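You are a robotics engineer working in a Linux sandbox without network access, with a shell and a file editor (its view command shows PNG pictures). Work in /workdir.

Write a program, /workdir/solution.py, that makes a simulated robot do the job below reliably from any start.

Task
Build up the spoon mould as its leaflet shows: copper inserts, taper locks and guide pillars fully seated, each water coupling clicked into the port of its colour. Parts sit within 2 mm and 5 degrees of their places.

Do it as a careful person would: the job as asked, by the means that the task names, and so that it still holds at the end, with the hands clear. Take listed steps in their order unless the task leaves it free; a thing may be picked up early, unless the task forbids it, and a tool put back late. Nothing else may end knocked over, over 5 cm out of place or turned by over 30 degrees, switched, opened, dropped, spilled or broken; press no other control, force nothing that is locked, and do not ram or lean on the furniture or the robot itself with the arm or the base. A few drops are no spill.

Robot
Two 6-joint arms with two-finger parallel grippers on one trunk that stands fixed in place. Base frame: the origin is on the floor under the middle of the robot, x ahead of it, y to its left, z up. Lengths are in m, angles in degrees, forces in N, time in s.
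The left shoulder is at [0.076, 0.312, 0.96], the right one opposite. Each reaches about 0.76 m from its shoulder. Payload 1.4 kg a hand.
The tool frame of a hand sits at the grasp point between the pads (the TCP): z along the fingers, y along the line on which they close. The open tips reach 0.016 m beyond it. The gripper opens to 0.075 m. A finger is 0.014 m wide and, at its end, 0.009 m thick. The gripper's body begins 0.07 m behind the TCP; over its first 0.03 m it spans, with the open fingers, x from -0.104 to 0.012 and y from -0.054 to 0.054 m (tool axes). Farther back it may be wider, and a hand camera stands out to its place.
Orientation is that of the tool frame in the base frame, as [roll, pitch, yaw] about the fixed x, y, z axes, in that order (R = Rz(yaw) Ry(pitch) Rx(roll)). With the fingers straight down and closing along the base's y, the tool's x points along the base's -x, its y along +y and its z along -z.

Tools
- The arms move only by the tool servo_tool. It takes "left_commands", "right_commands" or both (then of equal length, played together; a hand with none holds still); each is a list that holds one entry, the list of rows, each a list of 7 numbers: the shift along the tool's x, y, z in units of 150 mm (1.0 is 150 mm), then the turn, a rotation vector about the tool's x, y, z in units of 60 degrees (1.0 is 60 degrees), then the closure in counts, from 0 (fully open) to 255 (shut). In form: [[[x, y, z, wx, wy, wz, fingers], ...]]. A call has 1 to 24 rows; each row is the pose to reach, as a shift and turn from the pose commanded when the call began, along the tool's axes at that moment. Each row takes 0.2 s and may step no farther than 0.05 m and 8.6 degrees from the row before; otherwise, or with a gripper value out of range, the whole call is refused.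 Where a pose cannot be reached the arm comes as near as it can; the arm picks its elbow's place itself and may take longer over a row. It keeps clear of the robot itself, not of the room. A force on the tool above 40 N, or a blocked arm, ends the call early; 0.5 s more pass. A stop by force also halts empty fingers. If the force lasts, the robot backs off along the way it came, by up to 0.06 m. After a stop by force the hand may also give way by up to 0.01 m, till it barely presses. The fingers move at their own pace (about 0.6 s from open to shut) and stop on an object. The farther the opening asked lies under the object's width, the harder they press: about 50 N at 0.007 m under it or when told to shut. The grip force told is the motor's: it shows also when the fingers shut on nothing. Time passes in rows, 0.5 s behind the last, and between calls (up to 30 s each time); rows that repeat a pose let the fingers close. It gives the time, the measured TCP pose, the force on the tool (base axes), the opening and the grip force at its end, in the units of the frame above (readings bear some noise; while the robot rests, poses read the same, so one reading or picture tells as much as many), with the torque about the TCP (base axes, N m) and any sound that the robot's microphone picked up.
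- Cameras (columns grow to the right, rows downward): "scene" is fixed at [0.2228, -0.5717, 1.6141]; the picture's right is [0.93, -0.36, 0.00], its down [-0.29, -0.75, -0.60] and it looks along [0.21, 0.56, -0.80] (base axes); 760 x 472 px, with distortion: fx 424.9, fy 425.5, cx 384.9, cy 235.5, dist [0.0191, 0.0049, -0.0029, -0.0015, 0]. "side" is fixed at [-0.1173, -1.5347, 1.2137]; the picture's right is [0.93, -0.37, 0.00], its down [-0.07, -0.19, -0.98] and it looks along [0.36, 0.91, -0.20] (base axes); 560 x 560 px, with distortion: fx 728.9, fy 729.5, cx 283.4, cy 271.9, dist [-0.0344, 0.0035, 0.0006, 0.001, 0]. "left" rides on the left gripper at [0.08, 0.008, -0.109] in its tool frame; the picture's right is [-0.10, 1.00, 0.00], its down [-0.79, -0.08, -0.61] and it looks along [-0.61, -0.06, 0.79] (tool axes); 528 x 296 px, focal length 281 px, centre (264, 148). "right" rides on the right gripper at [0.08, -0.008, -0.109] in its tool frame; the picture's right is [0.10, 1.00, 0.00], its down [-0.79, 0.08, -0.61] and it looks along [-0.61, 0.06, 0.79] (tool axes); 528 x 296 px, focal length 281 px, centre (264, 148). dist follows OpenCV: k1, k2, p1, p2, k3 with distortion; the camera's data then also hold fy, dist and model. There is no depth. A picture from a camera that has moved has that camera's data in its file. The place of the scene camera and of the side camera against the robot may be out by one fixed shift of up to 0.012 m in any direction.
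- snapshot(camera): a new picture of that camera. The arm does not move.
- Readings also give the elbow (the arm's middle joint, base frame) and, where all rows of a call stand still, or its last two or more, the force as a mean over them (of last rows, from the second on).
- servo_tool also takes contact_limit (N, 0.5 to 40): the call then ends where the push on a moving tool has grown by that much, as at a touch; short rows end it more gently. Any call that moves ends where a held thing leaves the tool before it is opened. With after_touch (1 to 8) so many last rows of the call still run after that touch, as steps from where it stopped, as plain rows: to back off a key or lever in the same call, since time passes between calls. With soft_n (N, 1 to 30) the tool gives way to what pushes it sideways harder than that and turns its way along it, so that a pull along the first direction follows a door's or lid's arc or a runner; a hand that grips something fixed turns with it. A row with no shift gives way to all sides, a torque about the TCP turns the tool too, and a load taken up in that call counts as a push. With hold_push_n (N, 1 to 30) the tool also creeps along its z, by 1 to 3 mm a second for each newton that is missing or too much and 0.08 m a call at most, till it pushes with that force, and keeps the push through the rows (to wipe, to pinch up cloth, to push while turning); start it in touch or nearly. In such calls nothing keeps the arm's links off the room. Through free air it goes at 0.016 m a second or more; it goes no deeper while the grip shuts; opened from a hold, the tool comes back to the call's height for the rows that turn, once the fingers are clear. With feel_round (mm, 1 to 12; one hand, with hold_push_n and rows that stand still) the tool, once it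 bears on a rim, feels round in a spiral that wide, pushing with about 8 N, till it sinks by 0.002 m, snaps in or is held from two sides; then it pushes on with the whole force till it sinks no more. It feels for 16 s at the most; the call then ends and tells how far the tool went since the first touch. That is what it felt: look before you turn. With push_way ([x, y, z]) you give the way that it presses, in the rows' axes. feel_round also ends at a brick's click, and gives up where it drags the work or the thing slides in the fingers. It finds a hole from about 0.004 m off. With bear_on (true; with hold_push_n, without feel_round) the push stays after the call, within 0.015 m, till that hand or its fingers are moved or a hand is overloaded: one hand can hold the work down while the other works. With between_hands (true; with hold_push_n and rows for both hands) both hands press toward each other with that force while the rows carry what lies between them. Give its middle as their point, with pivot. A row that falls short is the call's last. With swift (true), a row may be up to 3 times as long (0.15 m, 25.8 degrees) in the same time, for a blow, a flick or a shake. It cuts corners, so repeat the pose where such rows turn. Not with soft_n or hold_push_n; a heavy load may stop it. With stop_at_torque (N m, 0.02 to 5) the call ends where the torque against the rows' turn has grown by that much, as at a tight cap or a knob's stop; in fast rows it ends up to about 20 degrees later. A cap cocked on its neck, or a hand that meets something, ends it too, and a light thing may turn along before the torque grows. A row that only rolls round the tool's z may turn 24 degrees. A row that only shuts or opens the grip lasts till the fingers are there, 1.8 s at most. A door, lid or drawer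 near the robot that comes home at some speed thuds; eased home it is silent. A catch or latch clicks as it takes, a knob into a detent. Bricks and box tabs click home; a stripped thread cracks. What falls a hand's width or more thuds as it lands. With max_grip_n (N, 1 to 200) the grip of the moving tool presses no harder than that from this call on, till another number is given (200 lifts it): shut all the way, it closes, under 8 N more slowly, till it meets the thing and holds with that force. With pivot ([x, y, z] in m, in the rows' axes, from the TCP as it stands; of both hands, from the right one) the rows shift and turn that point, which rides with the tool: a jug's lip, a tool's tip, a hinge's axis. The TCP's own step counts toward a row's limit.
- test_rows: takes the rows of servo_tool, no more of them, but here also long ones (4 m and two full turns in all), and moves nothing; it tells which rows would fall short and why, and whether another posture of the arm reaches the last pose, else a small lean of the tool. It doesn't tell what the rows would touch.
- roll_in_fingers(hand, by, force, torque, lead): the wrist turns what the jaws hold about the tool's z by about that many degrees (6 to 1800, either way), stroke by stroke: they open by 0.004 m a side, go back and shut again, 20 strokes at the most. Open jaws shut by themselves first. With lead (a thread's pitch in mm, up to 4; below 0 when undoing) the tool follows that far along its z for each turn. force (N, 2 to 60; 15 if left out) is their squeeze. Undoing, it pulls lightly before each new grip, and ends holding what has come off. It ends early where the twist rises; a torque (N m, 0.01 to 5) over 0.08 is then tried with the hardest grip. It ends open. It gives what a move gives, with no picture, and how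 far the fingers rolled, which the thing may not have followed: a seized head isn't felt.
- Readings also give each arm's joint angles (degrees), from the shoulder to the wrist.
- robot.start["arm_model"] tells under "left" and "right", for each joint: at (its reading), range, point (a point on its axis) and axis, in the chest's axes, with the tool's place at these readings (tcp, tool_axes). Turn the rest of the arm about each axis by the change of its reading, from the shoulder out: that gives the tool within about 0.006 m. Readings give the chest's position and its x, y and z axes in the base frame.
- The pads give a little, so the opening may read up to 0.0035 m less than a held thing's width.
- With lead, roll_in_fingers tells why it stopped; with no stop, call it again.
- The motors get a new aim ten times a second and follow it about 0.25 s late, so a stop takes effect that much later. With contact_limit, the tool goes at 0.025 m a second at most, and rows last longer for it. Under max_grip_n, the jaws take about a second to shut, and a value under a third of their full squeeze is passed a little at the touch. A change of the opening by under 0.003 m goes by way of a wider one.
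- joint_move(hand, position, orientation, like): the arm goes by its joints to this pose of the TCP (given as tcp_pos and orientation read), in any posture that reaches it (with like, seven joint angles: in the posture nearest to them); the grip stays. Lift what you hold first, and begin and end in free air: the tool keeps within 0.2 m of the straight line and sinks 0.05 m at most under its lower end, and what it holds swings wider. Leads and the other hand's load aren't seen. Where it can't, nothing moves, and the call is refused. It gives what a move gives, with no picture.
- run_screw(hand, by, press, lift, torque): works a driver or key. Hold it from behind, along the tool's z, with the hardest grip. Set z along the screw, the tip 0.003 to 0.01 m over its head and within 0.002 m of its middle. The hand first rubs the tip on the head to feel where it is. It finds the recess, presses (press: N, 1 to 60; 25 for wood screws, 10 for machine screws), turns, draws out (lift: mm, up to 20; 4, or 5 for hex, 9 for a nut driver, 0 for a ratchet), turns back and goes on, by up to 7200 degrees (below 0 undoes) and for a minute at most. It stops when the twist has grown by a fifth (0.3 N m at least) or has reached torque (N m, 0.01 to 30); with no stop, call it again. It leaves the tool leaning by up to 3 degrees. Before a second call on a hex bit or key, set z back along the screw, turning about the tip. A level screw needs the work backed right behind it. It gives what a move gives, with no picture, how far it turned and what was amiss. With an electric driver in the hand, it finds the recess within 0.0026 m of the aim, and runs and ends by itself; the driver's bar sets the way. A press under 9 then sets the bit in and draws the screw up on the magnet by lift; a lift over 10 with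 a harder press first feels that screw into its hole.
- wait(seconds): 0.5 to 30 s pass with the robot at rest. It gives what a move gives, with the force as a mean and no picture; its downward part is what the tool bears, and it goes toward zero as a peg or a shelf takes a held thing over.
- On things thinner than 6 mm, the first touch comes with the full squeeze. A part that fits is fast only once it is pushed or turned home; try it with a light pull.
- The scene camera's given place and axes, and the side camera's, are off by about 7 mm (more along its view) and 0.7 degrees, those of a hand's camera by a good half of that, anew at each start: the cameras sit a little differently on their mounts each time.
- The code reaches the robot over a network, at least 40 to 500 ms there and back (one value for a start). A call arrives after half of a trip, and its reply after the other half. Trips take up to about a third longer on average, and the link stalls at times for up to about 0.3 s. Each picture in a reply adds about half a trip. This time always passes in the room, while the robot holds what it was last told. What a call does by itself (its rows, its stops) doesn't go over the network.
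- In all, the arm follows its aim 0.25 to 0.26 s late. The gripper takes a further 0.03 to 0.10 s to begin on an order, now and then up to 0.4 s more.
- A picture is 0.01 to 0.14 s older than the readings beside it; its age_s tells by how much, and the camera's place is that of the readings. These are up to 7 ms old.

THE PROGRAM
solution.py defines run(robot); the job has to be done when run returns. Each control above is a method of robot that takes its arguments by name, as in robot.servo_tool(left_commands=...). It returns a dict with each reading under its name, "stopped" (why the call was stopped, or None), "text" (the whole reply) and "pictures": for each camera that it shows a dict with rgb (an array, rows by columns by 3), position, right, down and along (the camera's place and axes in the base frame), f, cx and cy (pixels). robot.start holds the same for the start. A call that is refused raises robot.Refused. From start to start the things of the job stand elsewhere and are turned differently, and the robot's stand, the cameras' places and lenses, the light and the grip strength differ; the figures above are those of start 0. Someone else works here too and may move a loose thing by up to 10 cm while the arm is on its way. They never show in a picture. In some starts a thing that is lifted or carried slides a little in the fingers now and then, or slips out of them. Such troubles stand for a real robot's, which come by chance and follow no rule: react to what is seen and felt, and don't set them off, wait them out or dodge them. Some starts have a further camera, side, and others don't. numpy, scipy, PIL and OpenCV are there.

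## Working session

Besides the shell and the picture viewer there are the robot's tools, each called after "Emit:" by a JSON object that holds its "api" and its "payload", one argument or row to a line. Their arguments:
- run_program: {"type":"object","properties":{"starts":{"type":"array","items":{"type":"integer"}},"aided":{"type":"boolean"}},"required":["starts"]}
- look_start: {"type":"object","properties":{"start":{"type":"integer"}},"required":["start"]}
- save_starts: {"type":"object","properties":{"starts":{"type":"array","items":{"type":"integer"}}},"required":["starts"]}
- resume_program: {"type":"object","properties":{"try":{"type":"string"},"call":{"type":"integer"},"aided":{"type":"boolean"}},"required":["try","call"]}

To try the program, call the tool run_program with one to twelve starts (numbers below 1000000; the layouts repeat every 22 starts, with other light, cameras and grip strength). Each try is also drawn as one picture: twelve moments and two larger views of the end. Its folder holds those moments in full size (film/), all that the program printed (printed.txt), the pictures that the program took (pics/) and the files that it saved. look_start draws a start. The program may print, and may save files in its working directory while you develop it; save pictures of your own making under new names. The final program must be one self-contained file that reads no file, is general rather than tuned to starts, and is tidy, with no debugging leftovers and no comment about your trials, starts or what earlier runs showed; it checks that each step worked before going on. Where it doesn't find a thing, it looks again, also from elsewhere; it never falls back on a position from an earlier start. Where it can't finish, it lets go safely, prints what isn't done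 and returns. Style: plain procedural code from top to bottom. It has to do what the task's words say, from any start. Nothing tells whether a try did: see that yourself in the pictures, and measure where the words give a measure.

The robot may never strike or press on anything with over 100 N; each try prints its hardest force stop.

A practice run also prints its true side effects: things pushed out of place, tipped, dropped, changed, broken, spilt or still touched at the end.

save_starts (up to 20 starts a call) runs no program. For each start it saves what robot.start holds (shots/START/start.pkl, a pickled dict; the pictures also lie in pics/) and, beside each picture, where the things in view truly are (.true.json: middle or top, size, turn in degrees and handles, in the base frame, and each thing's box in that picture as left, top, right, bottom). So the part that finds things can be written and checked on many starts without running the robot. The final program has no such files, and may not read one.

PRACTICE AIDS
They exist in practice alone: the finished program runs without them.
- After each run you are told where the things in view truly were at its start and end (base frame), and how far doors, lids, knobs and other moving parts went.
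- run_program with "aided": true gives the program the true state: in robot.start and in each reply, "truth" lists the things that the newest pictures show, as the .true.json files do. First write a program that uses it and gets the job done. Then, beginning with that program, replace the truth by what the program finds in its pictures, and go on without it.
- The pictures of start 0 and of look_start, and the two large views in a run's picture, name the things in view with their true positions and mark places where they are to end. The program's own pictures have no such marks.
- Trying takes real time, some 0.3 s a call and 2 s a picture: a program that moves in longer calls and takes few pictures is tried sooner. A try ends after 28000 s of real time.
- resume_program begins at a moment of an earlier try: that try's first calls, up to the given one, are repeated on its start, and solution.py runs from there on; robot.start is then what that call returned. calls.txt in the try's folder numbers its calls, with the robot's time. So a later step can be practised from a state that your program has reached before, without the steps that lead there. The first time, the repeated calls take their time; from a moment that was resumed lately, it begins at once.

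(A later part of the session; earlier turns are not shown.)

```bash
cd /workdir; cat src/9_look.py src/9_zdev.py
```

```text
# ---------------------------------------------------------------- looking round

# Views of the first look round: target x and y (mm), distance, steepness and swing.
SURVEY = {'left': [(-20, 30, 0.40, 55, 0), (-130, 170, 0.36, 72, -25), (-60, 260, 0.34, 65, 15), (90, 220, 0.32, 58, 5),
                   (-130, -60, 0.36, 62, 0), (70, 0, 0.33, 50, -10), (110, 70, 0.26, 70, -20), (0, 60, 0.24, 30, 25), (-20, 100, 0.26, 38, -45)],
          'right': [(-20, -40, 0.40, 55, 0), (-130, -230, 0.36, 72, 25), (70, -260, 0.32, 58, -5), (-130, 0, 0.36, 62, 0),
                    (70, -80, 0.33, 50, 10), (110, -70, 0.26, 70, 20), (0, -60, 0.24, 30, -25), (-20, -150, 0.26, 38, 45)]}


def locate_mould():
    """The mould's pose in the base frame, or None. The arms make way for the fixed cameras if they have to."""
    pictures = S.robot.start['pictures']
    for x, y, z, heading in ((0.25, 0.42, 1.0, 0), (0.10, 0.52, 1.05, 60), (0.22, 0.22, 1.08, 0), (0.36, 0.40, 1.08, -10), (0.25, 0.42, 1.0, 0)):
        for name in ('scene', 'side', 'left', 'right'):
            pose = find_mould(make_view(pictures[name])) if name in pictures else None
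            if pose is not None:
                return pose
        for arm in S.arms:
            joint_move(arm, backward(arm.side, frame(hand_axes(heading * arm.side, 5), [x, y * arm.side, z])))
        pictures = {name: S.robot.snapshot(camera=name)['pictures'][name] for name in pictures}
    return None


def learn_from(view, doubts):
    """Place a view by the mould in it, and calibrate its arm by that."""
    arm = view.arm
    view.pose = tool_pose(arm, view.q) @ arm.mount
    cover_fingers(view, 4)
    view.placed = sight_mould(view, doubts)
    if view.placed:
        floor = np.diag(np.r_[np.radians([0.15] * 3), [0.0007] * 3] ** 2)
        scatter = np.linalg.inv(view.placed.information + np.eye(6)) + floor
        arm.sights.append(Record(q=view.q, pose=view.pose, weight=np.linalg.inv(np.linalg.cholesky(scatter))))
        calibrate(arm)


def arrive(arm, M):
    travel(arm, M)
    return True


def survey(arm):
    """Look at the mould and the table from all round, and calibrate an arm by the mould."""
    views, measured = [], False
    for x, y, *how in SURVEY[arm.name]:
        M = viewpoint(arm, np.array([x * MM, y * MM, TABLE / 2]), *how)
        if M is not None and repeat(arrive, 2, arm, M):
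            views.append(hand_view(arm, 0))
            measured = measured or measure_mount(arm, views)
            learn_from(views[-1], (8,) if len(arm.sights) < 2 else (0, 8))
    for view in views:
        if not view.placed:
            learn_from(view, (0, 3))
    arm.table = table_colour(views)
    for view in views:
        label(view)
    return views


def cover_hand(view, arm):
    """Take another arm's hand out of a view."""
    M, finger = tool_pose(arm), FINGER_POINTS + [0, arm.width / MM / 2, 0]
    for body in (finger, finger * [1, -1, 1], BODY_POINTS[BODY_POINTS[:, 0] <= 12], BODY_POINTS[BODY_POINTS[:, 0] > 12]):
        if apply(inverse(view.pose) @ M, body * MM)[:, 2].min() > 0.02:
            cover(view, apply(M, body * MM), 2)


def loose_parts():
    return [part for part in S.parts if part.pose is not None and not part.seated and part.in_hand is None]


def lose(part):
    part.last_spot, part.pose, part.in_hand, part.seated = part.pose[:3, 3], None, None, False


def notice_gaps(view, without):
    """Count the parts as lost that this view should show and does not."""
    for part in loose_parts():
        (colour, probes), things = COLOURS[part.kind], scenery(part)
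        shown = colours_at([view], apply(part.pose, np.array(probes) * MM), things)[0]
        if part is not without and UNSEEN not in shown and colour not in shown and length((part.pose - view.pose)[:3, 3]) < 0.45:
            found = fit([view], open_outline(part.shape, part.pose, things), part.pose, part.pose, [0.3, 0.3, 1, 0.003, 0.003, 0.002])
            note('   gap?', part.kind, part.pose[:2, 3] / MM, shown, round(found.share, 2), found.count) #DEV
            if found.share < 0.35 and found.count > 30:
                lose(part)


def placed_view(arm, subject=None):
    """A hand view that is put right by the mould in it, if enough of that shows. So is the arm's pose."""
    view = hand_view(arm)
    cover_hand(view, other_arm(arm))
    free = view.free.copy()
    if arm.held is not None:
        arm.held.pose = tool_pose(arm) @ arm.held.in_hand
    for part in S.parts:
        if part.pose is not None and not part.seated and apply(inverse(view.pose) @ part.pose, part.shape.points)[:, 2].min() > 0.02:
            cover(view, apply(part.pose, part.shape.points), 3)
    view.placed = sight_mould(view, (0, 3))
    view.edges, view.sighted, view.state = edge_pixels(view, mould_outline, np.eye(4))[1], S.log[-1], pickle.dumps([(p.pose, p.seated, p.in_hand) for p in S.parts]) #DEV
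    view.free = free
    if view.placed:
        arm.fix = view.pose @ inverse(tool_pose(arm) @ arm.mount) @ arm.fix
    label(view)
    notice_gaps(view, subject)
    return view


def look_at(target, distance, steepness, swings, subject=None, across=(0, 0, 0)):
    """Views of a spot by the nearer arm, or by the one that is at work if it is not much farther."""
    arm, views = min(S.arms, key=lambda one: length(shoulder_of(one) - target) + 0.15 * parked(one)), []
    for swing in swings:
        arm.closure = 0
        M = viewpoint(arm, target, distance, steepness, swing, across=across)
        if M is not None and repeat(arrive, 2, arm, M):
            views.append(placed_view(arm, subject))
    return views


def groove_depths(view, pose, things, way):
    """How far the brass narrows in the middle of one end of a coupling, for each flank in view (mm)."""
    side = rot_z(bearing(apply(inverse(pose), view.pose[:3, 3])) + 90)[:, 0]
    brass = np.maximum(view.arm.table[1] - tints(view)[..., 1], 0)
    heights = 23 + way * np.array([11.5, 12.3, 13, 15.5, 16.5, 17.5, 19.7, 20.3, 21])
    depths = []
    for flank in (side, -side):
        points = apply(pose, (heights[:, None, None] * UP + np.arange(6.5, 1.9, -0.25)[:, None] * flank) * MM)
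        if in_sight(view, points[:, 4:12].reshape(-1, 3), things).all():
            inward = np.maximum.accumulate(sample(brass, project(view, points)), 1)
            radii = 0.25 * np.clip(inward / max(np.median(inward[:, -1]), 0.2), 0, 1).sum(1).reshape(3, 3).mean(1)
            depths.append((radii[0] + radii[2]) / 2 - radii[1])
    return depths


def check_ends(part):
    """Look at a coupling from the side, and turn its pose round if the groove is at the other end."""
    evidence, things = 0.0, scenery(part)
    for swing in (-25, 25, 70):
        middle = frame(p=apply(part.pose, UP * part.shape.height / 2))
        for view in look_at(middle[:3, 3], 0.17, 15 + 0.6 * min(lean(part.pose), 180 - lean(part.pose)), [swing], part, part.pose[:3, 2]):
            moves = move_grid(view.pose, span(1.5, 0.75), span(1.5, 0.75), 0, 0, 0, 0)
            found = search([view], open_outline(part.shape, part.pose, things), part.pose, moves, middle, [2, 2, 2, 0.002, 0.002, 0.002], 2)
            for way in (1, -1) if found.share > 0.5 else ():
                evidence += way * np.clip(np.array(groove_depths(view, found.pose, things, way)) - 0.3, -0.4, 0.4).sum()
            eye = apply(inverse(found.pose), view.pose[:3, 3]) - UP * 0.023; mark([view], part, found.pose) #DEV
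            note(f'   ends v{len(S.views) - 1} share {found.share:.2f} d {length(eye):.2f} el {bearing([length(eye[:2]), eye[2]]):.0f}', [np.round(groove_depths(view, found.pose, things, way), 2).tolist() for way in (1, -1)], round(evidence, 2)) #DEV
        if abs(evidence) > 0.8:
            break
    if evidence < 0:
        part.pose = part.pose @ frame(rot_x(180), UP * part.shape.height)
        part.fallen = True


def lost_parts():
    return sorted((part for part in S.parts if part.pose is None), key=lambda part: part.searches)


def lost_like(kind):
    """The lost parts that look like this kind, and their kinds."""
    parts = [part for part in lost_parts() if part.kind.replace('thick', 'pillar') == kind.replace('thick', 'pillar')]
    return parts, sorted({part.kind for part in parts})


def claim(found):
    """Give a find's pose to a lost part of its kind, unless a known part is there."""
    part = next((part for part in lost_parts() if part.kind == found.kind), None)
    if part is not None and clearance(found.spot[None], bodies(), floor=-1) > 0:
        part.pose, part.fallen, part.searches = found.pose, lean(found.pose) > 12, 0
        part.confirmed = part.last_spot is not None and length(found.pose[:3, 3] - part.last_spot) < 0.005
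        note(f'   claim {found.kind} merit {found.merit:.2f} at', found.spot / MM, f'lean {lean(found.pose):.0f}', found.fits) #DEV
        if part.fallen and part.kind in COUPLINGS:
            check_ends(part)


def take_stock(views, cells):
    """Give the lost parts their poses where the views leave no doubt. Returns the doubtful finds, the best first."""
    doubts = []
    for fallen in (False, True):
        for kind in ('insert', 'lock', 'red', 'blue', 'pillar'):
            parts, kinds = lost_like(kind)
            for found in find_parts(views, kinds, fallen, len(parts), cells) if parts else []:
                note(f'   stock {found.kind} fallen={fallen} merit {found.merit:.2f} views {found.views} colour {found.colour:.2f} at', found.spot / MM, f'lean {lean(found.pose):.0f}', found.fits) #DEV
                if not fallen and found.views > 1 and found.merit > (SURE if parts[0].last_spot is None else 0.75):
                    claim(found)
                elif found.merit > 0.43:
                    doubts.append(found)
    return sorted(doubts, key=lambda found: -found.merit)


def examine(views, doubt, cells):
    """The best reading of a doubtful find in these views; standing is likelier than lying."""
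    things, kinds = scenery(), lost_like(doubt.kind)[1] or [doubt.kind]
    cells = cells[length((cells - doubt.spot)[:, :2]) < doubt.shape.height / 2 + 0.01]
    again = fit_leaning(views, fit_part(views, doubt.kind, doubt.pose, things, True), things)
    fallen = [best_variant(views, kinds, again.pose, things, True)] + find_parts(views, kinds, True, 1, cells)
    standing = find_parts(views, kinds, False, 1, cells)
    for found in standing:
        found.merit += 0.07
    found = best_of(standing + fallen)
    note(f'   examine {found.kind} merit {found.merit:.2f} views {found.views} colour {found.colour:.2f} at', found.spot / MM, f'lean {lean(found.pose):.0f}', found.fits) #DEV
    return found


def search_table(views):
    """Look until no part is lost, beginning round the spot where one was last, and asking less of a find as it goes on."""
    examined, visited, spots, cells = [], [], open_cells(0.04), open_cells(0.003)
    for turn_number in range(8):
        around = lost_parts()[0].last_spot
        near = cells[:, 2] == TABLE if around is None else length(cells[:, :2] - around[:2]) < 0.125 + 0.08 * turn_number
        looks = 0
        for doubt in take_stock(views, cells[near]) if views else []:
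            known = any(length(doubt.spot - found.spot) < 0.015 and doubt.merit < found.merit + 0.1 for found in examined)
            if looks < 2 + len(lost_parts()) // 2 and lost_like(doubt.kind)[0] and not known:
                views, looks = views + look_at(doubt.spot, 0.2, 50, (-30, 30)), looks + 1
                examined.append(examine(views, doubt, cells))
                if examined[-1].merit > 0.63:
                    claim(examined[-1])
        for found in sorted(examined, key=lambda found: -found.merit):
            if found.merit > 0.63 - 0.025 * turn_number:
                claim(found)
        if not lost_parts():
            return
        seen = sum(in_sight(view, spots + UP * 0.012, scenery()) * 1.0 for view in views) + np.zeros(len(spots))
        seen += sum(3 * (length(spots - spot) < 0.08) for spot in visited) + (0 if around is None else length(spots - around) / 0.06)
        visited.append(spots[seen.argmin()])
        views = views[-26:] + look_at(visited[-1], 0.34, 65, (-20, 20))
    for part in lost_parts():
        part.searches += 1


import pickle,glob,json,sys,time,os,traceback
np.set_printoptions(precision=1,suppress=True,linewidth=190,legacy='1.25')
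T0=time.time()
import resource
def note(*a): print(*a) if a[0].startswith(' ') else print(*a,f'[t={S.clock:.0f} real={time.time()-T0:.0f} cpu={time.process_time():.0f} m={resource.getrusage(0).ru_maxrss//1024} v={len(S.views)}]')
def mark(views,part,pose):
    for v in views: v.marks=edge_pixels(v,part.shape.outline,pose)[1]
def keep(view):
    S.views.append(view)
    if len(S.views)>50:
        for v in S.views[:-44]: v.image=v.ridges=v.labels=None
    if time.process_time()>1100 or S.clock>3400: raise TimeoutError('dev limit')
def surveyed():
    dump('S0.pkl')
    if os.path.exists('/workdir/survey_only'): raise TimeoutError('survey only')
def dump(name='S.pkl'):
    vs=[Record(**{k:(cv2.imencode('.jpg',x,[1,97,cv2.IMWRITE_JPEG_SAMPLING_FACTOR,cv2.IMWRITE_JPEG_SAMPLING_FACTOR_444])[1] if k=='rgb' and name=='S.pkl' else cv2.imencode('.png',x)[1] if k=='free' else x) for k,x in vars(v).items() if k not in('image','ridges','labels')}) for v in S.views]
    for p in S.parts: p.shape=None
    pickle.dump({**{k:x for k,x in vars(S).items() if k not in('robot','field')},'views':vs},open(name,'wb'))
    for p in S.parts: p.shape=SHAPES[p.kind]
def revive(v):
    v.image=cv2.GaussianBlur(np.sqrt(v.rgb.astype(np.float32)*255),(0,0),.6);v.ridges=edge_field(v.image,.8,1.3)
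    if getattr(getattr(v,'arm',None),'table',None) is not None: label(v)
def restore(f,live=True):
    for k,x in pickle.load(open(f,'rb')).items(): setattr(S,k,x)
    for p in S.parts: p.shape=SHAPES[p.kind];p.searches=getattr(p,'searches',0)
    for v in S.views:
        if v.rgb.ndim<3: v.rgb=cv2.imdecode(v.rgb,1)
        if v.free.ndim<2 or v.free.shape[1]==1: v.free=cv2.imdecode(v.free,0)
    for v in S.views if live else []: revive(v)
KIND={'cavity insert':'insert','guide pillar':'pillar','thick guide pillar':'thick','taper lock':'lock','blue water coupling':'blue','red water coupling':'red'}
def true_mould():
    M=inverse(S.base)
    if abs(bearing(M[:3,0]))>20: return frame(rot_z(-45),[.443,-.159,.78])
    return frame(None,[round((M[0,3]-.025)/.05)*.05+.025,round(M[1,3]/.05)*.05,.78])
def true_parts(n):
    th={};B=inverse(true_mould())
    for f in glob.glob(f'/workdir/shots/{n%22}/pics/*.true.json'):
        for t in json.load(open(f))['things']:
            if t['name'] in KIND: th[tuple(t['centre'])]=t
    return [Record(kind=KIND[t['name']],shape=SHAPES[KIND[t['name']]],seated=False,in_hand=None,takes=0,last_spot=None,fallen=bool(t['tilt']),tilt=t['tilt'],pose=B@frame(rot_z(t['yaw']),np.array(t['centre'])-[0,0,t['size'][2]/2])) for k,t in sorted(th.items())]
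def said(reply):
    S.clock=reply['time_s']
    extra=[l for l in reply['text'].split('\n') if l and not l.startswith(('time_s','left_','right_','chest')) and 'joints allow' not in l and 'stops so far' not in l[:20] or 'stopped in' in l]
    if extra: print('   SAID',reply['time_s'],' | '.join(extra)[:300])
_run=run;_fill=fill
def fill(place):
    if place is S.places[0]: dump('S1.pkl')
    _fill(place)
def run(robot):
    import contextlib
    with open('log.txt','w',buffering=1) as f,contextlib.redirect_stdout(f):
        try:
            if os.path.exists('/workdir/exp.py'): S.robot=robot;exec(open('/workdir/exp.py').read(),globals())
            else: _run(robot)
        except TimeoutError as e: print(e)
        except Exception: traceback.print_exc(file=f)
        finally: note('END');dump()
    L=open('log.txt').read().split('\n');print('\n'.join([' / '.join(l.split(': ')[-1][:22] for l in L if l.startswith('Trying'))[:300]]+[l[:200] for l in L[-3:]]))
```

```bash
cd /workdir; cat src/9_work.py
```

```text
# ---------------------------------------------------------------- taking and seating a part

def see_held(arm, views):
    """Fits of the held part: as it sat in the fingers, and as it sits if it has slid."""
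    part, hand = arm.held, tool_pose(arm)
    axes, pose = hand @ frame(p=GRIP_POINT), hand @ part.in_hand
    outline = open_outline(part.shape, pose, [block(np.eye(4), *box) for box in (PLATE, MANIFOLD)])
    moves = move_grid(axes, 0, 0, 0, span(0.002, 0.002), 0, span(0.002, 0.002))
    steady = search(views, outline, pose, moves, axes, [0.4, 0.4 * len(views) ** 2, 0.4, 0.0015, 0.001, 0.0015], 2)
    moves = move_grid(axes, 0, span(36, 4), 0, span(0.018, 0.002), 0, span(0.018, 0.002))
    slid = search(views, outline, pose, moves, axes, [1, 3, 1, 0.003, 0.001, 0.003], 3)
    note('   held', *[x for f in (steady, slid) for x in (round(f.share, 2), f.count, untwist(inverse(axes) @ f.pose @ inverse(pose) @ axes) * np.repeat([57.3, 1000], 3))]); mark(views, part, steady.pose) #DEV
    steady.slid, slid.slid = False, True
    return slid if slid.share > steady.share + 0.15 and slid.count > 0.6 * steady.count else steady


def see_loose(part, views):
    """Correct a resting part's pose by new views of it. False if it is not there."""
    axes, outline = frame(p=apply(part.pose, heart(part.kind))), open_outline(part.shape, part.pose, scenery(part))
    tip, turns = 2 if part.fallen else 0.1, span(8, 4) if part.kind == 'insert' or part.fallen else 0
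    spread = [tip, tip, 2, 0.0015, 0.0015, 0.0007 if views[0].placed else 0.0015]
    steady = fit(views, outline, part.pose, axes, spread, (6, 4, 3, 2, 2))
    moved = search(views, outline, part.pose, move_grid(axes, 0, 0, turns, span(0.006, 0.002), span(0.006, 0.002), 0), axes, spread, 3)
    found = moved if moved.share > max(0.7, steady.share + 0.15) and moved.count > 30 else steady
    shown = colours_at(views, apply(found.pose, part.shape.points * [0.7, 0.7, 1]), scenery(part))
    colour = (shown == COLOURS[part.kind][0]).sum() / max((shown != UNSEEN).sum(), 1)
    note('   loose', round(steady.share, 2), round(moved.share, 2), found.count, round(colour, 2), (found.pose - part.pose)[:3, 3] / MM, [bool(v.placed) for v in views]); mark(views, part, found.pose) #DEV
    plain = COLOURS[part.kind][0] == STEEL or not colours_at(views, apply(found.pose, heart(part.kind))[None], scenery(part)).any()
    there = found.share > 0.55 and found.count > 15 and (colour > 0.1 or plain and found.share > 0.65 - 0.1 * (part.kind not in COUPLINGS))
    part.pose = found.pose if there else part.pose
    return there


def see_in_place(part, place, views):
    """How far a part stands above its seat, or None if it is not seen in its place."""
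    depth, seat = SEAT_DEPTH[part.kind], seat_pose(place)
    whole = open_outline(part.shape, seat, scenery(part))
    moves = move_grid(seat, 0, 0, 0, 0, 0, np.arange(-0.001, depth + 0.003, 0.001))
    tip = 1.5 if part.kind == 'insert' else 0.3
    found = search(views, lambda eye: whole(eye)[whole(eye)[:, 2] > depth / MM - 0.1], seat, moves, seat, [tip, tip, 0.3, 0.0003, 0.0003, 0.003], 3)
    rise = (apply(found.pose, part.shape.points) - apply(seat, part.shape.points))[:, 2].mean()
    note('   in place', round(found.share, 2), found.count, 'rise', round(rise / MM, 1), 'lean', round(lean(found.pose), 1), (found.pose - seat)[:2, 3] / MM, [bool(v.placed) for v in views]); mark(views, part, found.pose) #DEV
    if found.share < 0.6 or found.count < 15 or length((found.pose - seat)[:2, 3]) > 0.003:
        return None
    part.pose, part.fallen = found.pose, False
    return rise


def grip_pose(move):
    return skewed(move.part.pose @ move.hold, move.skew)


def opening_for(move):
    """How wide the fingers come to a part: with as much room to it as to what stands beside it."""
    hand, things, least = grip_pose(move), scenery(move.part), skewed_width(move.width, move.skew)
    widths = np.minimum(least + np.arange(0.020, 0.005, -0.002), 0.075)
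    return max(widths, key=lambda width: min((width - least) / 2, clearance(apply(hand, fingers_at(width)), things, floor=-1)))


def standoff(arm, hand, part):
    """A pose of the open hand straight above its grip, clear of the part and of its neighbours."""
    points, things = hand_points(0.075 * (1 - arm.closure / 255)), scenery(part)
    least = max(0.035, apply(part.pose, part.shape.points)[:, 2].max() - apply(hand, fingers_at(0))[:, 2].min() + 0.012)
    for height in least + np.arange(4) * 0.01:
        above = shifted(hand, UP * height)
        if clearance(apply(above, points), things) > 0.01 or joints_for(arm, shifted(above, UP * 0.01)) is None:
            break
    return above


def line_up(arm, start, way, back):
    """Bring the pads to where these joint angles put them, each joint backing off and coming in along its way."""
    bias, rates = np.zeros(6), point_rates(arm, start, GRIP_POINT)
    for tolerance in np.linspace(1.2, 3, 5) * MM:
        follow(arm, [start + bias - way * back * share for share in (0.7, 1, 0.6, 0.3, 0)], learning=0)
        miss = rates @ (arm.q - start)
        note('   lined', miss / MM, arm.q - start, way) #DEV
        if length(miss * [1, 1, 0.7]) < tolerance:
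            break
        bias -= 0.8 * np.linalg.pinv(rates) @ miss


def close_in(arm, hand, above):
    """Line the open fingers up over a part, and sink them round it with every joint going on the way it came.

    Where they come to rest off their mark, they go up again and allow for that.
    """
    start, path, target = reach(arm, above), straight(arm, above, hand), apply(hand, GRIP_POINT)
    sinking = np.sign(np.where(np.abs(path[-1] - start) > 0.2, path[-1] - start, start - arm.q) + 1e-9)
    way, allowance = np.r_[sinking[0], 1, sinking[2:]], np.zeros(6)
    for tolerance in np.array([2.2, 2.6, 3.2, 4.5]) * MM:
        line_up(arm, start, way, BACK_OFF + np.abs(path[0] - start) * 0.8)
        lead, expected = arm.aim - start + drag(arm, sinking) - drag(arm, way), path[-1] + arm.q - start
        drive(arm, [q + lead + allowance * (i + 1) / len(path) for i, q in enumerate(path)] + [path[-1] + lead + allowance])
        note('   sunk', (apply(tool_pose(arm), GRIP_POINT) - target) / MM, arm.q - path[-1]) #DEV
        allowance += 0.7 * (expected - arm.q)
        blocked = apply(tool_pose(arm), GRIP_POINT)[2] - target[2] > 0.008
        creep_down(arm, GRIP_POINT, target[2])
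        rest(arm)
        miss = apply(tool_pose(arm), GRIP_POINT) - target
        note('   at grip', miss / MM) #DEV
        if length(miss) < tolerance:
            return
        if blocked and miss[2] > 0.003:
            break
        follow(arm, path[-2::-1] + [start], learning=0)
    raise RuntimeError('the fingers did not get to the part')


def take(move):
    """Grip a part. False if it is not where it was."""
    arm, part, planned = move.arm, move.part, move.part.pose
    arm.closure = closure_for(opening_for(move))
    travel(arm, standoff(arm, grip_pose(move), part))
    view = placed_view(arm, part)
    if not see_loose(part, [view]) and not part.confirmed:
        lose(part)
        return False
    change = apply(part.pose, heart(part.kind)) - apply(planned, heart(part.kind))
    if not view.placed and length(change) < 0.007:
        arm.fix, part.pose = shifted(arm.fix, -change), shifted(part.pose, -change)
    elif length(change) > 0.004:
        return False
    hand, pads = grip_pose(move), frame(p=GRIP_POINT)
    part.takes, part.confirmed = part.takes + 1, False
    S.failures.append(hand)
    close_in(arm, hand, standoff(arm, hand, part))
    error = untwist(inverse(pads) @ inverse(tool_pose(arm)) @ hand @ pads)
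    set_grip(arm, 0)
    note('   shut', arm.width) #DEV
    if not 0.6 * move.width < arm.width < move.width + 0.003 + min(length(move.skew), 24) / 4000:
        raise RuntimeError('the fingers did not close on the part')
    S.failures.pop()
    part.in_hand = pads @ twist(error * [0, 1, 0, 1, 0, 1]) @ inverse(pads) @ inverse(move.hold)
    arm.held, part.width = part, arm.width
    return True


def rise(arm, height):
    follow(arm, upright_path(arm, arm.q, height) or [arm.q])


def hover(arm, hand, point, height):
    """Bring a point of the hand this far above where it is to go, last by the shoulder alone."""
    q = reach(arm, hand)
    lift = np.array([0, 1, 0, 0, 0, 0]) / point_rates(arm, q, point)[2, 1]
    high = tool_pose(arm, q + lift * (height + 0.03))
    travel(arm, high)
    q = reach(arm, high)
    follow(arm, [q - lift * drop for drop in (0.012, 0.022, 0.03)])


def lower(arm, point, target):
    """Aim a point of the hand with the wrist, and let the shoulder lower it onto the target."""
    drop, start = settle(arm, point, target)[1] - arm.q[1], arm.q.copy()
    follow(arm, [start + [0, x, 0, 0, 0, 0] for x in (0.3 * drop, 0.6 * drop, drop, drop + 0.4, drop + 0.8)], learning=0)


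def push(arm, hand, point, forces):
    """Go straight to a pose and push a point of the hand down with one force after another, stirring a little.

    Yields how far the point is still above where it should be.
    """
    path = straight(arm, tool_pose(arm), hand, 0.005)
    follow(arm, path, learning=0)
    base = arm.aim
    for force in forces:
        force = min(force, most_push(arm, path[-1], point))
        aim = base + give(arm, path[-1], force, point) - give(arm, path[-1])
        stir = [aim + [0, 0, 0, a, b, 0] for a, b in ((0, 2), (2, 0), (0, -2), (-2, 0), (0, 0), (0, 0))]
        drive(arm, [(arm.aim + aim) / 2] + stir)
        short = apply(tool_pose(arm), point) - apply(hand, point)
        note(f'   push {force}', short / MM, S.log[-1][4]) #DEV
        yield short[2] + 0.0004 * force


def relax(arm):
    drive(arm, [(arm.aim + arm.q) / 2, arm.q])


def let_go(arm):
    """Open the fingers, draw back and return a view of the part."""
    part = arm.held
    relax(arm)
    arm.held, part.in_hand = None, None
    set_grip(arm, min(0.075, part.width + 0.011))
    follow(arm, straight(arm, tool_pose(arm), standoff(arm, tool_pose(arm), part)))
    return placed_view(arm, part)


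def helper_view(arm, target):
    """A view of the held part from the side, by the other hand's camera."""
    helper, hand = other_arm(arm), tool_pose(arm)
    helper.closure = 0
    M = viewpoint(helper, target, 0.32, 30, heading=bearing(hand[:3, 2] - hand[:3, 0]) + arm.side * 75)
    if M is None:
        return []
    travel(helper, M)
    view = placed_view(helper)
    park(helper)
    return [view] if view.placed else []


def bring(move, helped):
    """Carry the part over its goal and see how it sits in the fingers. False if that calls for a new plan."""
    arm, part, planned = move.arm, move.part, move.part.in_hand
    hover(arm, move.goal @ inverse(planned), planned[:3, 3], 0.02 if part.kind == 'insert' else 0.015)
    views = [placed_view(arm)]
    note('   hover', (part.pose - move.goal)[:3, 3] / MM, bool(views[0].placed), untwist(inverse(tool_pose(arm)) @ inverse(arm.fix) @ tool_pose(arm)) * np.repeat([57.3, 1000], 3)) #DEV
    found = see_held(arm, views)
    if helped or found.slid or found.share < 0.55:
        found = see_held(arm, views + helper_view(arm, move.goal[:3, 3] + UP * 0.02))
    part.doubts = part.doubts + 1 if found.share < 0.45 else 0
    if part.doubts:
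        return part.doubts > 1
    part.pose, part.in_hand = found.pose, inverse(tool_pose(arm)) @ found.pose
    change = untwist(inverse(planned) @ part.in_hand)
    return length(change[:2]) < math.radians(3.5) and length(change[3:]) < 0.006


def set_down(move):
    """Put the held part on the table and let go."""
    arm, part = move.arm, move.part
    follow(arm, straight(arm, tool_pose(arm), shifted(move.goal, -UP * 0.003) @ inverse(part.in_hand), 0.005), learning=0)
    note('   down', (tool_pose(arm) @ part.in_hand - move.goal)[:3, 3] / MM, lean(tool_pose(arm) @ part.in_hand), lean(move.goal)) #DEV
    creep_down(arm, part.in_hand[:3, 3], move.goal[2, 3])
    note('   down', (tool_pose(arm) @ part.in_hand - move.goal)[:3, 3] / MM) #DEV
    move.goal[:2, 3] = (tool_pose(arm) @ part.in_hand)[:2, 3]
    part.pose, part.fallen = move.goal, lean(move.goal) > 20
    part.takes -= 1
    if not see_loose(part, [let_go(arm)]):
        lose(part)


def free_depth(move):
    """How deep the hand can take the part into its place before it meets something."""
    part, things = move.part, scenery(move.part)
    for depth in np.arange(SEAT_DEPTH[part.kind], move.depth, -0.001):
        hand = shifted(move.goal, -UP * depth) @ inverse(part.in_hand)
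        if clearance(apply(hand, fingers_at(part.width + 0.011)), things) > 0.001 and clearance(apply(hand, BODY_POINTS * MM), things) > 0.005:
            return depth
    return move.depth


def seat(move):
    """Put the held part into its place and let go. False if it missed the opening and is still in the fingers."""
    arm, part, place = move.arm, move.part, move.place
    foot, depth = part.in_hand[:3, 3], free_depth(move)
    aside = [(0, 0), (0, 0), (2, 0), (-2, 0), (0, 2), (0, -2)][place.misses % 6]
    S.settles = [] #DEV
    lower(arm, foot, (place.mouth + [*aside, 0]) * MM)
    note('   settle', S.settles, 'down', apply(tool_pose(arm), foot) / MM - place.mouth, 'lean', round(lean(tool_pose(arm) @ part.in_hand), 1), 'depth', round(depth / MM)) #DEV
    first = min(depth, 0.008)
    S.heard = ''
    entered = any(short < max(first - 0.0035, 0.0015) for short in push(arm, shifted(move.goal, -UP * first) @ inverse(part.in_hand), foot, (2, 5, 9)))
    if not entered:
        place.misses += 1
        rise(arm, 0.03)
        return False
    if depth > first + 0.001:
        coupling = part.kind in COUPLINGS
        forces = (8, 13, 19, 26) if coupling else (3, 7)
        for short in push(arm, shifted(move.goal, -UP * depth) @ inverse(part.in_hand), foot, forces):
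            if 'snap' in S.heard if coupling else short < 0.0015:
                break
    relax(arm)
    if depth > 0.004 and 'snap' not in S.heard:
        view = placed_view(arm)
        found = see_held(arm, [view])
        note('   inside', found.pose[:3, 3] / MM - place.mouth, bool(view.placed)) #DEV
        if view.placed and found.share > 0.55 and found.pose[2, 3] > move.goal[2, 3] - 0.001:
            place.misses += 1
            rise(arm, 0.03)
            return False
    part.pose = shifted(move.goal, -UP * depth)
    check_seat(part, place, let_go(arm))
    return True


def check_seat(part, place, view):
    """See whether a part is home, and press it home if it is not."""
    coupling = part.kind in COUPLINGS
    for force in (10, 18, 28, 0):
        views = [view] if view and view.placed else []
        level = views and abs(bearing([length((view.pose - part.pose)[:2, 3]), view.pose[2, 3] - 0.02])) < 38
        height = see_in_place(part, place, views) if level else None
        for swing in (-20, 30):
            if height is None or height > 0.0012:
                views += look_at(place.mouth * MM + UP * 0.01, 0.2, 28, [swing], part)
                height = see_in_place(part, place, views) if views else None
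        if height is None:
            lose(part)
            return
        silent = coupling and 'snap' not in S.heard
        if silent and force == 10:
            check_ends(part)
        if part.fallen:
            return
        if height < 0.0015 and not (silent and force):
            part.seated, place.part = True, part
            return
        view = press(part, force) if force else None


def press(part, force):
    """Press on a part's top with the shut fingertips. Returns a view of it afterwards, or None if it is out of reach."""
    top, field = apply(part.pose, UP * part.shape.height), distance_field(bodies(part), S.field)
    tip = np.array([0.005, 0.0, 0.016])
    tilts, headings = (x.ravel() for x in np.meshgrid(range(0, 66, 5), range(0, 360, 15)))
    hands = np.array([frame(hand_axes(heading, tilt), top) @ frame(p=-tip) for tilt, heading in zip(tilts, headings)])
    costs = np.array([strain(arm, shifted(hands, -UP * 0.004), 0, field) + np.abs(tilts - 15) / 20 for arm in S.arms])
    if costs.min() == math.inf:
        return None
    arm, hand = S.arms[costs.min(1).argmin()], hands[costs.min(0).argmin()]
    arm.closure = 255
    hover(arm, hand, tip, 0.015)
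    placed_view(arm, part)
    lower(arm, tip, top)
    list(push(arm, shifted(hand, -UP * 0.004), tip, (force / 2, force)))
    relax(arm)
    rise(arm, 0.02)
    arm.closure = closure_for(0.05)
    follow(arm, straight(arm, tool_pose(arm), standoff(arm, hand, part)))
    return placed_view(arm, part)


def recover():
    """After a stop or a slip: bring the aims back to the arms, open empty hands and lift them clear."""
    for arm in S.arms:
        if arm.aim is None:
            read(S.robot.wait(seconds=1))
        if arm.held is not None and not holding(arm):
            arm.held.pose = tool_pose(arm) @ arm.held.in_hand
            lose(arm.held)
            arm.held = None
        if arm.aim is None:
            joint_move(arm, np.clip(arm.reading, JOINT_LOW, JOINT_HIGH))
        if arm.held is None and tool_pose(arm)[2, 3] < 0.1:
            set_grip(arm, min(0.075, arm.width + 0.012))
        if tool_pose(arm)[2, 3] < 0.1:
            rise(arm, 0.04)


def carry_out(move):
    arm, part = move.arm, move.part
    note('MOVE', part.kind, part.pose[:2, 3] / MM, '->', move.goal[:2, 3] / MM, arm.name, round(move.cost, 1), move.note) #DEV
    if (arm.held or take(move)) and bring(move, move.place is not None and move.place.misses > 0):
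        seat(move) if move.place else set_down(move)


def held_parts():
    return [arm.held for arm in S.arms if arm.held]


def attempt(step, *arguments):
    """Do a step, after getting clear if the last one went wrong. Returns what it returns, or None if it goes wrong."""
    try:
        if S.trouble:
            recover()
        S.trouble = False
        return step(*arguments)
    except (RuntimeError, S.robot.Refused) as trouble:
        print('Trying again:', trouble)
        S.trouble = True
        return None


def recover_parts(place):
    """Find the parts that are lost; one that was last at the mouth of the place may have gone in."""
    for part in lost_parts():
        if part.kind == place.kind and part.last_spot is not None and length((part.last_spot - place.mouth * MM)[:2]) < 0.02:
            part.pose = mouth_pose(place)
            check_seat(part, place, None)
    if any(not part.searches or part.kind == place.kind for part in lost_parts()):
        search_table([])


def work_on(place):
    """One step towards filling a place. True if it is filled or nothing is left to try."""
    if any(part.doubts == 1 for part in held_parts()):
        empty_hands()
    if not held_parts():
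        recover_parts(place)
    move = None if place.part else choose_move(place)
    if move is not None:
        carry_out(move)
    return move is None or place.part is not None


def put_aside(part):
    """One step towards setting a part down on the free table. False if there is no way."""
    move = best_move(part, None, field_without(part), 2 if part.in_hand is not None else stops_for(part))
    if move.cost < math.inf:
        carry_out(move)
    return move.cost < math.inf


def empty_hands():
    """One step towards setting a held part down. True once the hands are empty."""
    for part in held_parts():
        put_aside(part)
    return not held_parts()


def free_up(part):
    """One step towards getting a part out before the others shut it in. True if that needs no more."""
    if part.pose is None and not part.searches and not held_parts():
        search_table([])
    return part.pose is None or not (part.in_hand is not None or shut_in(part)) or not put_aside(part)


def repeat(step, times, *arguments):
    return any(attempt(step, *arguments) for _ in range(times))


def fill(place):
    repeat(work_on, 16, place)
    repeat(empty_hands, 4)


def inspect():
    """Look the mould over from both sides, and see to any part that is not home."""
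    views = [view for y in (0.07, -0.07) for view in look_at(np.array([0, y, 0.01]), 0.26, 30, (-25, 25))]
    for place in [place for place in S.places if place.part]:
        part = place.part
        height = see_in_place(part, place, views)
        if height is None or height > 0.0015:
            part.seated, place.part, S.heard = False, None, 'snap'
            check_seat(part, place, None)
    return True


def clear_hands():
    for arm in S.arms:
        park(arm)
    return True


def begin(robot):
    S.robot, S.places, S.arms = robot, new_places(), [new_arm('left', 1), new_arm('right', -1)]
    S.parts = [Record(kind=place.kind, shape=SHAPES[place.kind], pose=None, in_hand=None, width=0.0, fallen=False, seated=False,
                      takes=0, doubts=0, searches=0, confirmed=False, last_spot=None) for place in S.places]
    S.heard, S.trouble, S.failures, S.caution = '', False, [], 0.045
    S.leaflet = frame(rot_y(LEAFLET_LEAN), (0.125, -0.04, TABLE))
    S.log, S.views, S.settles, S.clock = [], [], [], 0 #DEV
    read(robot.start)


def get_ready():
    mould = locate_mould()
    if mould is None:
        return False
    S.base = inverse(frame(rot_z(bearing(mould[:3, 0])), [*mould[:2, 3], PLATE_HEIGHT]))
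    for arm in S.arms:
        calibrate(arm)
        joint_move(arm, rest_joints(arm))
    views = survey(S.arms[0]) + survey(S.arms[1])
    S.leaflet = find_leaflet(views)
    S.field = distance_field(fixtures())
    note('leaflet', S.log[-1][1:], 'mould', mould[:3, 3], [len(a.sights) for a in S.arms]) #DEV
    surveyed() #DEV
    attempt(search_table, views)
    S.caution = 0.03
    return True


def run(robot):
    begin(robot)
    if not get_ready():
        print('Not done: the mould was not found.')
        return
    for part in S.parts:
        repeat(free_up, 5, part)
        repeat(empty_hands, 4)
    for _ in range(2):
        for place in S.places:
            if place.part is None:
                fill(place)
        repeat(inspect, 2)
        if all(place.part for place in S.places):
            break
    repeat(clear_hands, 3)
    empty = [place.kind for place in S.places if place.part is None]
    print('Not done: ' + ', '.join(empty) if empty else 'The mould is built up.')
```

```bash
cd /workdir; ls runs/039_start169 runs/039_start169/pics runs/039_start169/film | head -60; cat runs/039_start169/printed.txt | tail -40; cat ld.py; cat lg.sh
```

```text
runs/039_start169:
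S.pkl
calls.txt
film
film.png
log.txt
pics
printed.txt
solution.py

runs/039_start169/film:
00_0s.png
01_11s.png
02_47s.png
03_75s.png
04_87s.png
05_98s.png
06_115s.png
07_153s.png
08_171s.png
09_180s.png
10_205s.png
11_217s.png

runs/039_start169/pics:
069_right.json
069_right.png
081_right.json
081_right.png
083_right.json
083_right.png
085_right.json
085_right.png
093_left.json
093_left.png
113_left.json
113_left.png
114_scene.json
114_scene.png

-38 tcp -39.3 tilt 71.5 lowest -46.7 [  99.1   20.  -115.6] [-12.5, 3.3, 5.5]
END [t=217 real=221 cpu=5 m=153 v=5]

from core import *
import core
import pickle,glob,json,sys,time
np.set_printoptions(precision=2,suppress=True,linewidth=190)
def load(d):
    if isinstance(d,int): d=sorted(glob.glob(f'runs/0*_start{d}/S.pkl'))[0][:-6]
    elif '/' not in d: d=sorted(glob.glob('runs/'+d.replace(':','_start')+('' if ':' in d else '*')))[0]
    core.restore(d+'/S.pkl');return S
def pic(v,sc=1,marks=(),dim=True,crop=None):
    im=v.rgb.copy()
    if dim: im[v.free==0]=im[v.free==0]*[.6,.4,.6]
    if crop is not None:
        c,w,h=crop;o=np.round(np.array(c)-np.array([w,h])/2/sc)
        im=cv2.warpAffine(im,np.array([[sc,0,-o[0]*sc+sc/2-.5],[0,sc,-o[1]*sc+sc/2-.5]]),(w,h),flags=cv2.INTER_CUBIC)
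    else: im=cv2.resize(im,None,fx=sc,fy=sc,interpolation=cv2.INTER_CUBIC);o=0
    for U,col in marks:
        for u in U:
            if np.abs(u).max()<3000: cv2.circle(im,tuple(np.round(((u-o+.5)*sc-.5)*16).astype(int).tolist()),12,col,-1,cv2.LINE_AA,4)
    return np.ascontiguousarray((im[::-1,::-1] if getattr(v,'arm',None) else im)[:,:,::-1])
def sheet(ims,cols,out='v/a.png'):
    h=max(i.shape[0] for i in ims);w=max(i.shape[1] for i in ims);ims=[cv2.copyMakeBorder(i,0,h-i.shape[0],0,w-i.shape[1],0) for i in ims]
    while len(ims)%cols: ims.append(ims[0]*0)
    cv2.imwrite(out,np.vstack([np.hstack(ims[k:k+cols]) for k in range(0,len(ims),cols)]))
def text(im,t): cv2.putText(im,str(t),(3,14),0,.5,(0,255,255),1);return im
HAVE=[0,1,2,3,5,7,10,11,14,15,18]
def old(n):
    s=pickle.load(open(sorted(glob.glob(f'runs/0*_start{n}/S.pkl'))[0],'rb'))
    S.base=s['first_base'];S.places=new_places();S.log=[];S.arms=s['arms'];S.views=s['views'][1:];S.parts=[]
    for v in S.views: v.image=cv2.GaussianBlur(np.sqrt(v.rgb.astype(np.float32)*255),(0,0),.6);v.ridges=edge_field(v.image,.8,1.3)
    return true_parts(n)
def rd(d): return sorted(glob.glob('runs/'+d.replace(':','_start')))[0]
def resurvey(d,quiet=False):
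    core.restore(rd(d)+'/S0.pkl',False)
    S.views=S.views[:15];S.log=[];S.places=new_places();S.caution=.03
    S.parts=[Record(kind=p.kind,shape=SHAPES[p.kind],pose=None,in_hand=None,width=0.,fallen=False,seated=False,takes=0,last_spot=None,searches=0,doubts=0,confirmed=False) for p in S.places]
    S.leaflet=frame(rot_y(LEAFLET_LEAN),(0.125,-0.04,TABLE))
    for a in S.arms:
        q=a.q;a.__dict__.update(vars(new_arm(a.name,a.side)));calibrate(a);a.q=rest_joints(a);own=[];m=False
        for v in [v for v in S.views if v.arm is a]:
            revive(v);v.free[3:-3,3:-3]=1;own.append(v);m=m or measure_mount(a,own);learn_from(v,(8,) if len(a.sights)<2 else (0,8))
        for v in own:
            if not v.placed: learn_from(v,(0,3))
        a.table=table_colour(own)
        for v in own: label(v)
    S.leaflet=find_leaflet(S.views);S.field=distance_field(fixtures())
    if not quiet: print(d,' '.join(f'{l[1][0]}{l[2]}:{l[3]:.2f}' for l in S.log if l[0]=='sight'),S.log[-1][1:])
    return S.views
SURV={0:'018:110',1:'017:1',2:'017:2',3:'018:113',4:'019:114',5:'018:115',6:'019:116',7:'018:117',8:'018:118',9:'017:9',10:'018:120',11:'019:121',12:'019:122',13:'018:123',14:'018:124',15:'020:15',16:'020:16',17:'020:17',18:'020:18',19:'020:19',20:'020:20',21:'020:21'}
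FALL={(7,'blue'):(104,60,-.025),(7,'pillar'):(178,94,-.030),(11,'blue'):(21,90,-.0305),(13,'blue'):(17,90,-.0305)}
def world(n):
    core.restore(f'v/surv{n}.pkl',False);S.views=[];S.log=[];S.places=new_places();S.failures=[]
    B=S.base
    if n==11: S.base=inverse(frame(None,[.525,0,.78]))
    T=true_parts(n);S.base=B;S.parts=[]
    for place in S.places:
        p=next(p for p in T if p.kind==place.kind);T=[o for o in T if o is not p];S.parts.append(p);p.failed=[];p.width=0
        if p.tilt:
            c=apply(p.pose,[0,0,.011 if p.kind=='blue' else .01]);b=FALL[n,p.kind]
            R=rot_z(b[0])@rot_y(b[1]);p.pose=frame(R,np.r_[c[:2],b[2]]-R[:,2]*p.shape.height/2)
    for a in S.arms: a.q=rest_joints(a);a.held=None;a.fix=np.eye(4)
    S.field=distance_field(fixtures())
def at_view(run,i):
    S=load(run);S.field=distance_field(fixtures());st=pickle.loads(S.views[i].state)
    for p,(P,seated,ih) in zip(S.parts,st): p.pose,p.seated,p.in_hand=P,seated,None
    for pl in S.places:
        if pl.part is not None and not pl.part.seated: pl.part=None
    for p in S.parts:
        if p.seated: min(S.places,key=lambda pl:length(pl.mouth[:2]*MM-p.pose[:2,3])).part=p
    for a in S.arms: a.fix=np.eye(4);a.q=rest_joints(a);a.held=None
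    S.failures=[]
    return S
#!/bin/bash
# lg.sh RUN:START [grep -v pattern]
grep -v "${2:-push\|at grip\|shut\|hover\|settle\|SAID\|inside\|loose\|held\|in place\|lined\|sunk\|down}" runs/${1/:/_start}/log.txt | sed 's/real=[0-9]* //; s/ m=[0-9]*//; s/  */ /g' | cut -c1-${W:-140}
```

```bash
cd /workdir; cat runs/039_start169/log.txt | cut -c1-200; cat > t85.py <<'E'
import cv2,numpy as np
a=cv2.imread('runs/039_start169/pics/114_scene.png');b=cv2.imread('runs/039_start169/pics/113_left.png')
a=cv2.resize(a,None,fx=1.6,fy=1.6,interpolation=cv2.INTER_CUBIC)
im=np.zeros((a.shape[0]+b.shape[0],a.shape[1],3),np.uint8);im[:a.shape[0]]=a;im[a.shape[0]:,:b.shape[1]]=b[::-1,::-1]
cv2.imwrite('v/a.png',im)
E
python t85.py
```

```text
60 [17.9 42.  60.  78.1 89.7 -0.2] True radial true 332.6 vs model [-0.8  0.4 -0. ] vs no shortfall [-2.4  0.4 -0.7]
50 [17.9 47.5 48.9 84.  89.7  0.5] True radial true 347.2 vs model [-0.9  0.1 -0.1] vs no shortfall [-3.6  0.  -1.3]
44 [17.9 49.  45.5 85.5 89.7 -0.1] True radial true 351.8 vs model [-0.5  0.5 -0.4] vs no shortfall [-3.7  0.5 -1.8]
   SAID 183.8 right hand out of reach, approached as far as the arm can: row 2 (row 2: joint 4 at its end (1 is at the shoulder); short by 0.004 m and 1.0 degrees)
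the right arm was stopped: out of reach
spot [0.  0.4 0. ] 0.07278331413273649
30 tcp 31.5 tilt 72.1 lowest 22.6 [  99.1  -20.  -115.6] [-7.8, 2.1, 3.8]
26 tcp 30.7 tilt 72.4 lowest 21.2 [  99.1   20.  -115.6] [-10.3, 2.5, 4.0]
22 tcp 25.7 tilt 72.2 lowest 16.5 [  99.1   20.  -115.6] [-8.9, 3.1, 3.7]
18 tcp 24.5 tilt 72.6 lowest 14.4 [  99.1   20.  -115.6] [-8.2, 2.5, 4.6]
14 tcp 17.6 tilt 72.1 lowest 8.7 [  99.1   20.  -115.6] [-8.7, 2.4, 4.7]
10 tcp 10.7 tilt 71.8 lowest 2.6 [  99.1   20.  -115.6] [-10.8, 3.3, 4.8]
6 tcp 7.9 tilt 71.9 lowest -0.4 [  99.1   20.  -115.6] [-10.6, 4.3, 5.1]
2 tcp 4.5 tilt 72.1 lowest -4.3 [  99.1   20.  -115.6] [-10.6, 2.2, 3.5]
-2 tcp -0.6 tilt 71.9 lowest -9.0 [  99.1   20.  -115.6] [-12.3, 2.6, 4.5]
-6 tcp -3.6 tilt 71.9 lowest -12.0 [  99.1   20.  -115.6] [-11.4, 3.5, 4.7]
-10 tcp -5.8 tilt 72.2 lowest -14.9 [  99.1   20.  -115.6] [-9.0, 3.1, 4.9]
-14 tcp -11.6 tilt 71.9 lowest -20.0 [  99.1   20.  -115.6] [-12.1, 3.3, 5.1]
-18 tcp -15.2 tilt 72.0 lowest -23.8 [  99.1   20.  -115.6] [-11.3, 3.7, 4.7]
-22 tcp -16.9 tilt 72.2 lowest -25.9 [  99.1   20.  -115.6] [-9.8, 2.8, 5.6]
-26 tcp -24.6 tilt 71.9 lowest -32.9 [  99.1   20.  -115.6] [-11.4, 3.9, 5.5]
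-30 tcp -26.6 tilt 72.1 lowest -35.3 [  99.1   20.  -115.6] [-12.1, 3.1, 4.8]
-34 tcp -29.0 tilt 72.2 lowest -38.1 [  99.1   20.  -115.6] [-9.1, 2.8, 5.1]
-38 tcp -39.3 tilt 71.5 lowest -46.7 [  99.1   20.  -115.6] [-12.5, 3.3, 5.5]
END [t=217 real=221 cpu=5 m=153 v=5]
```

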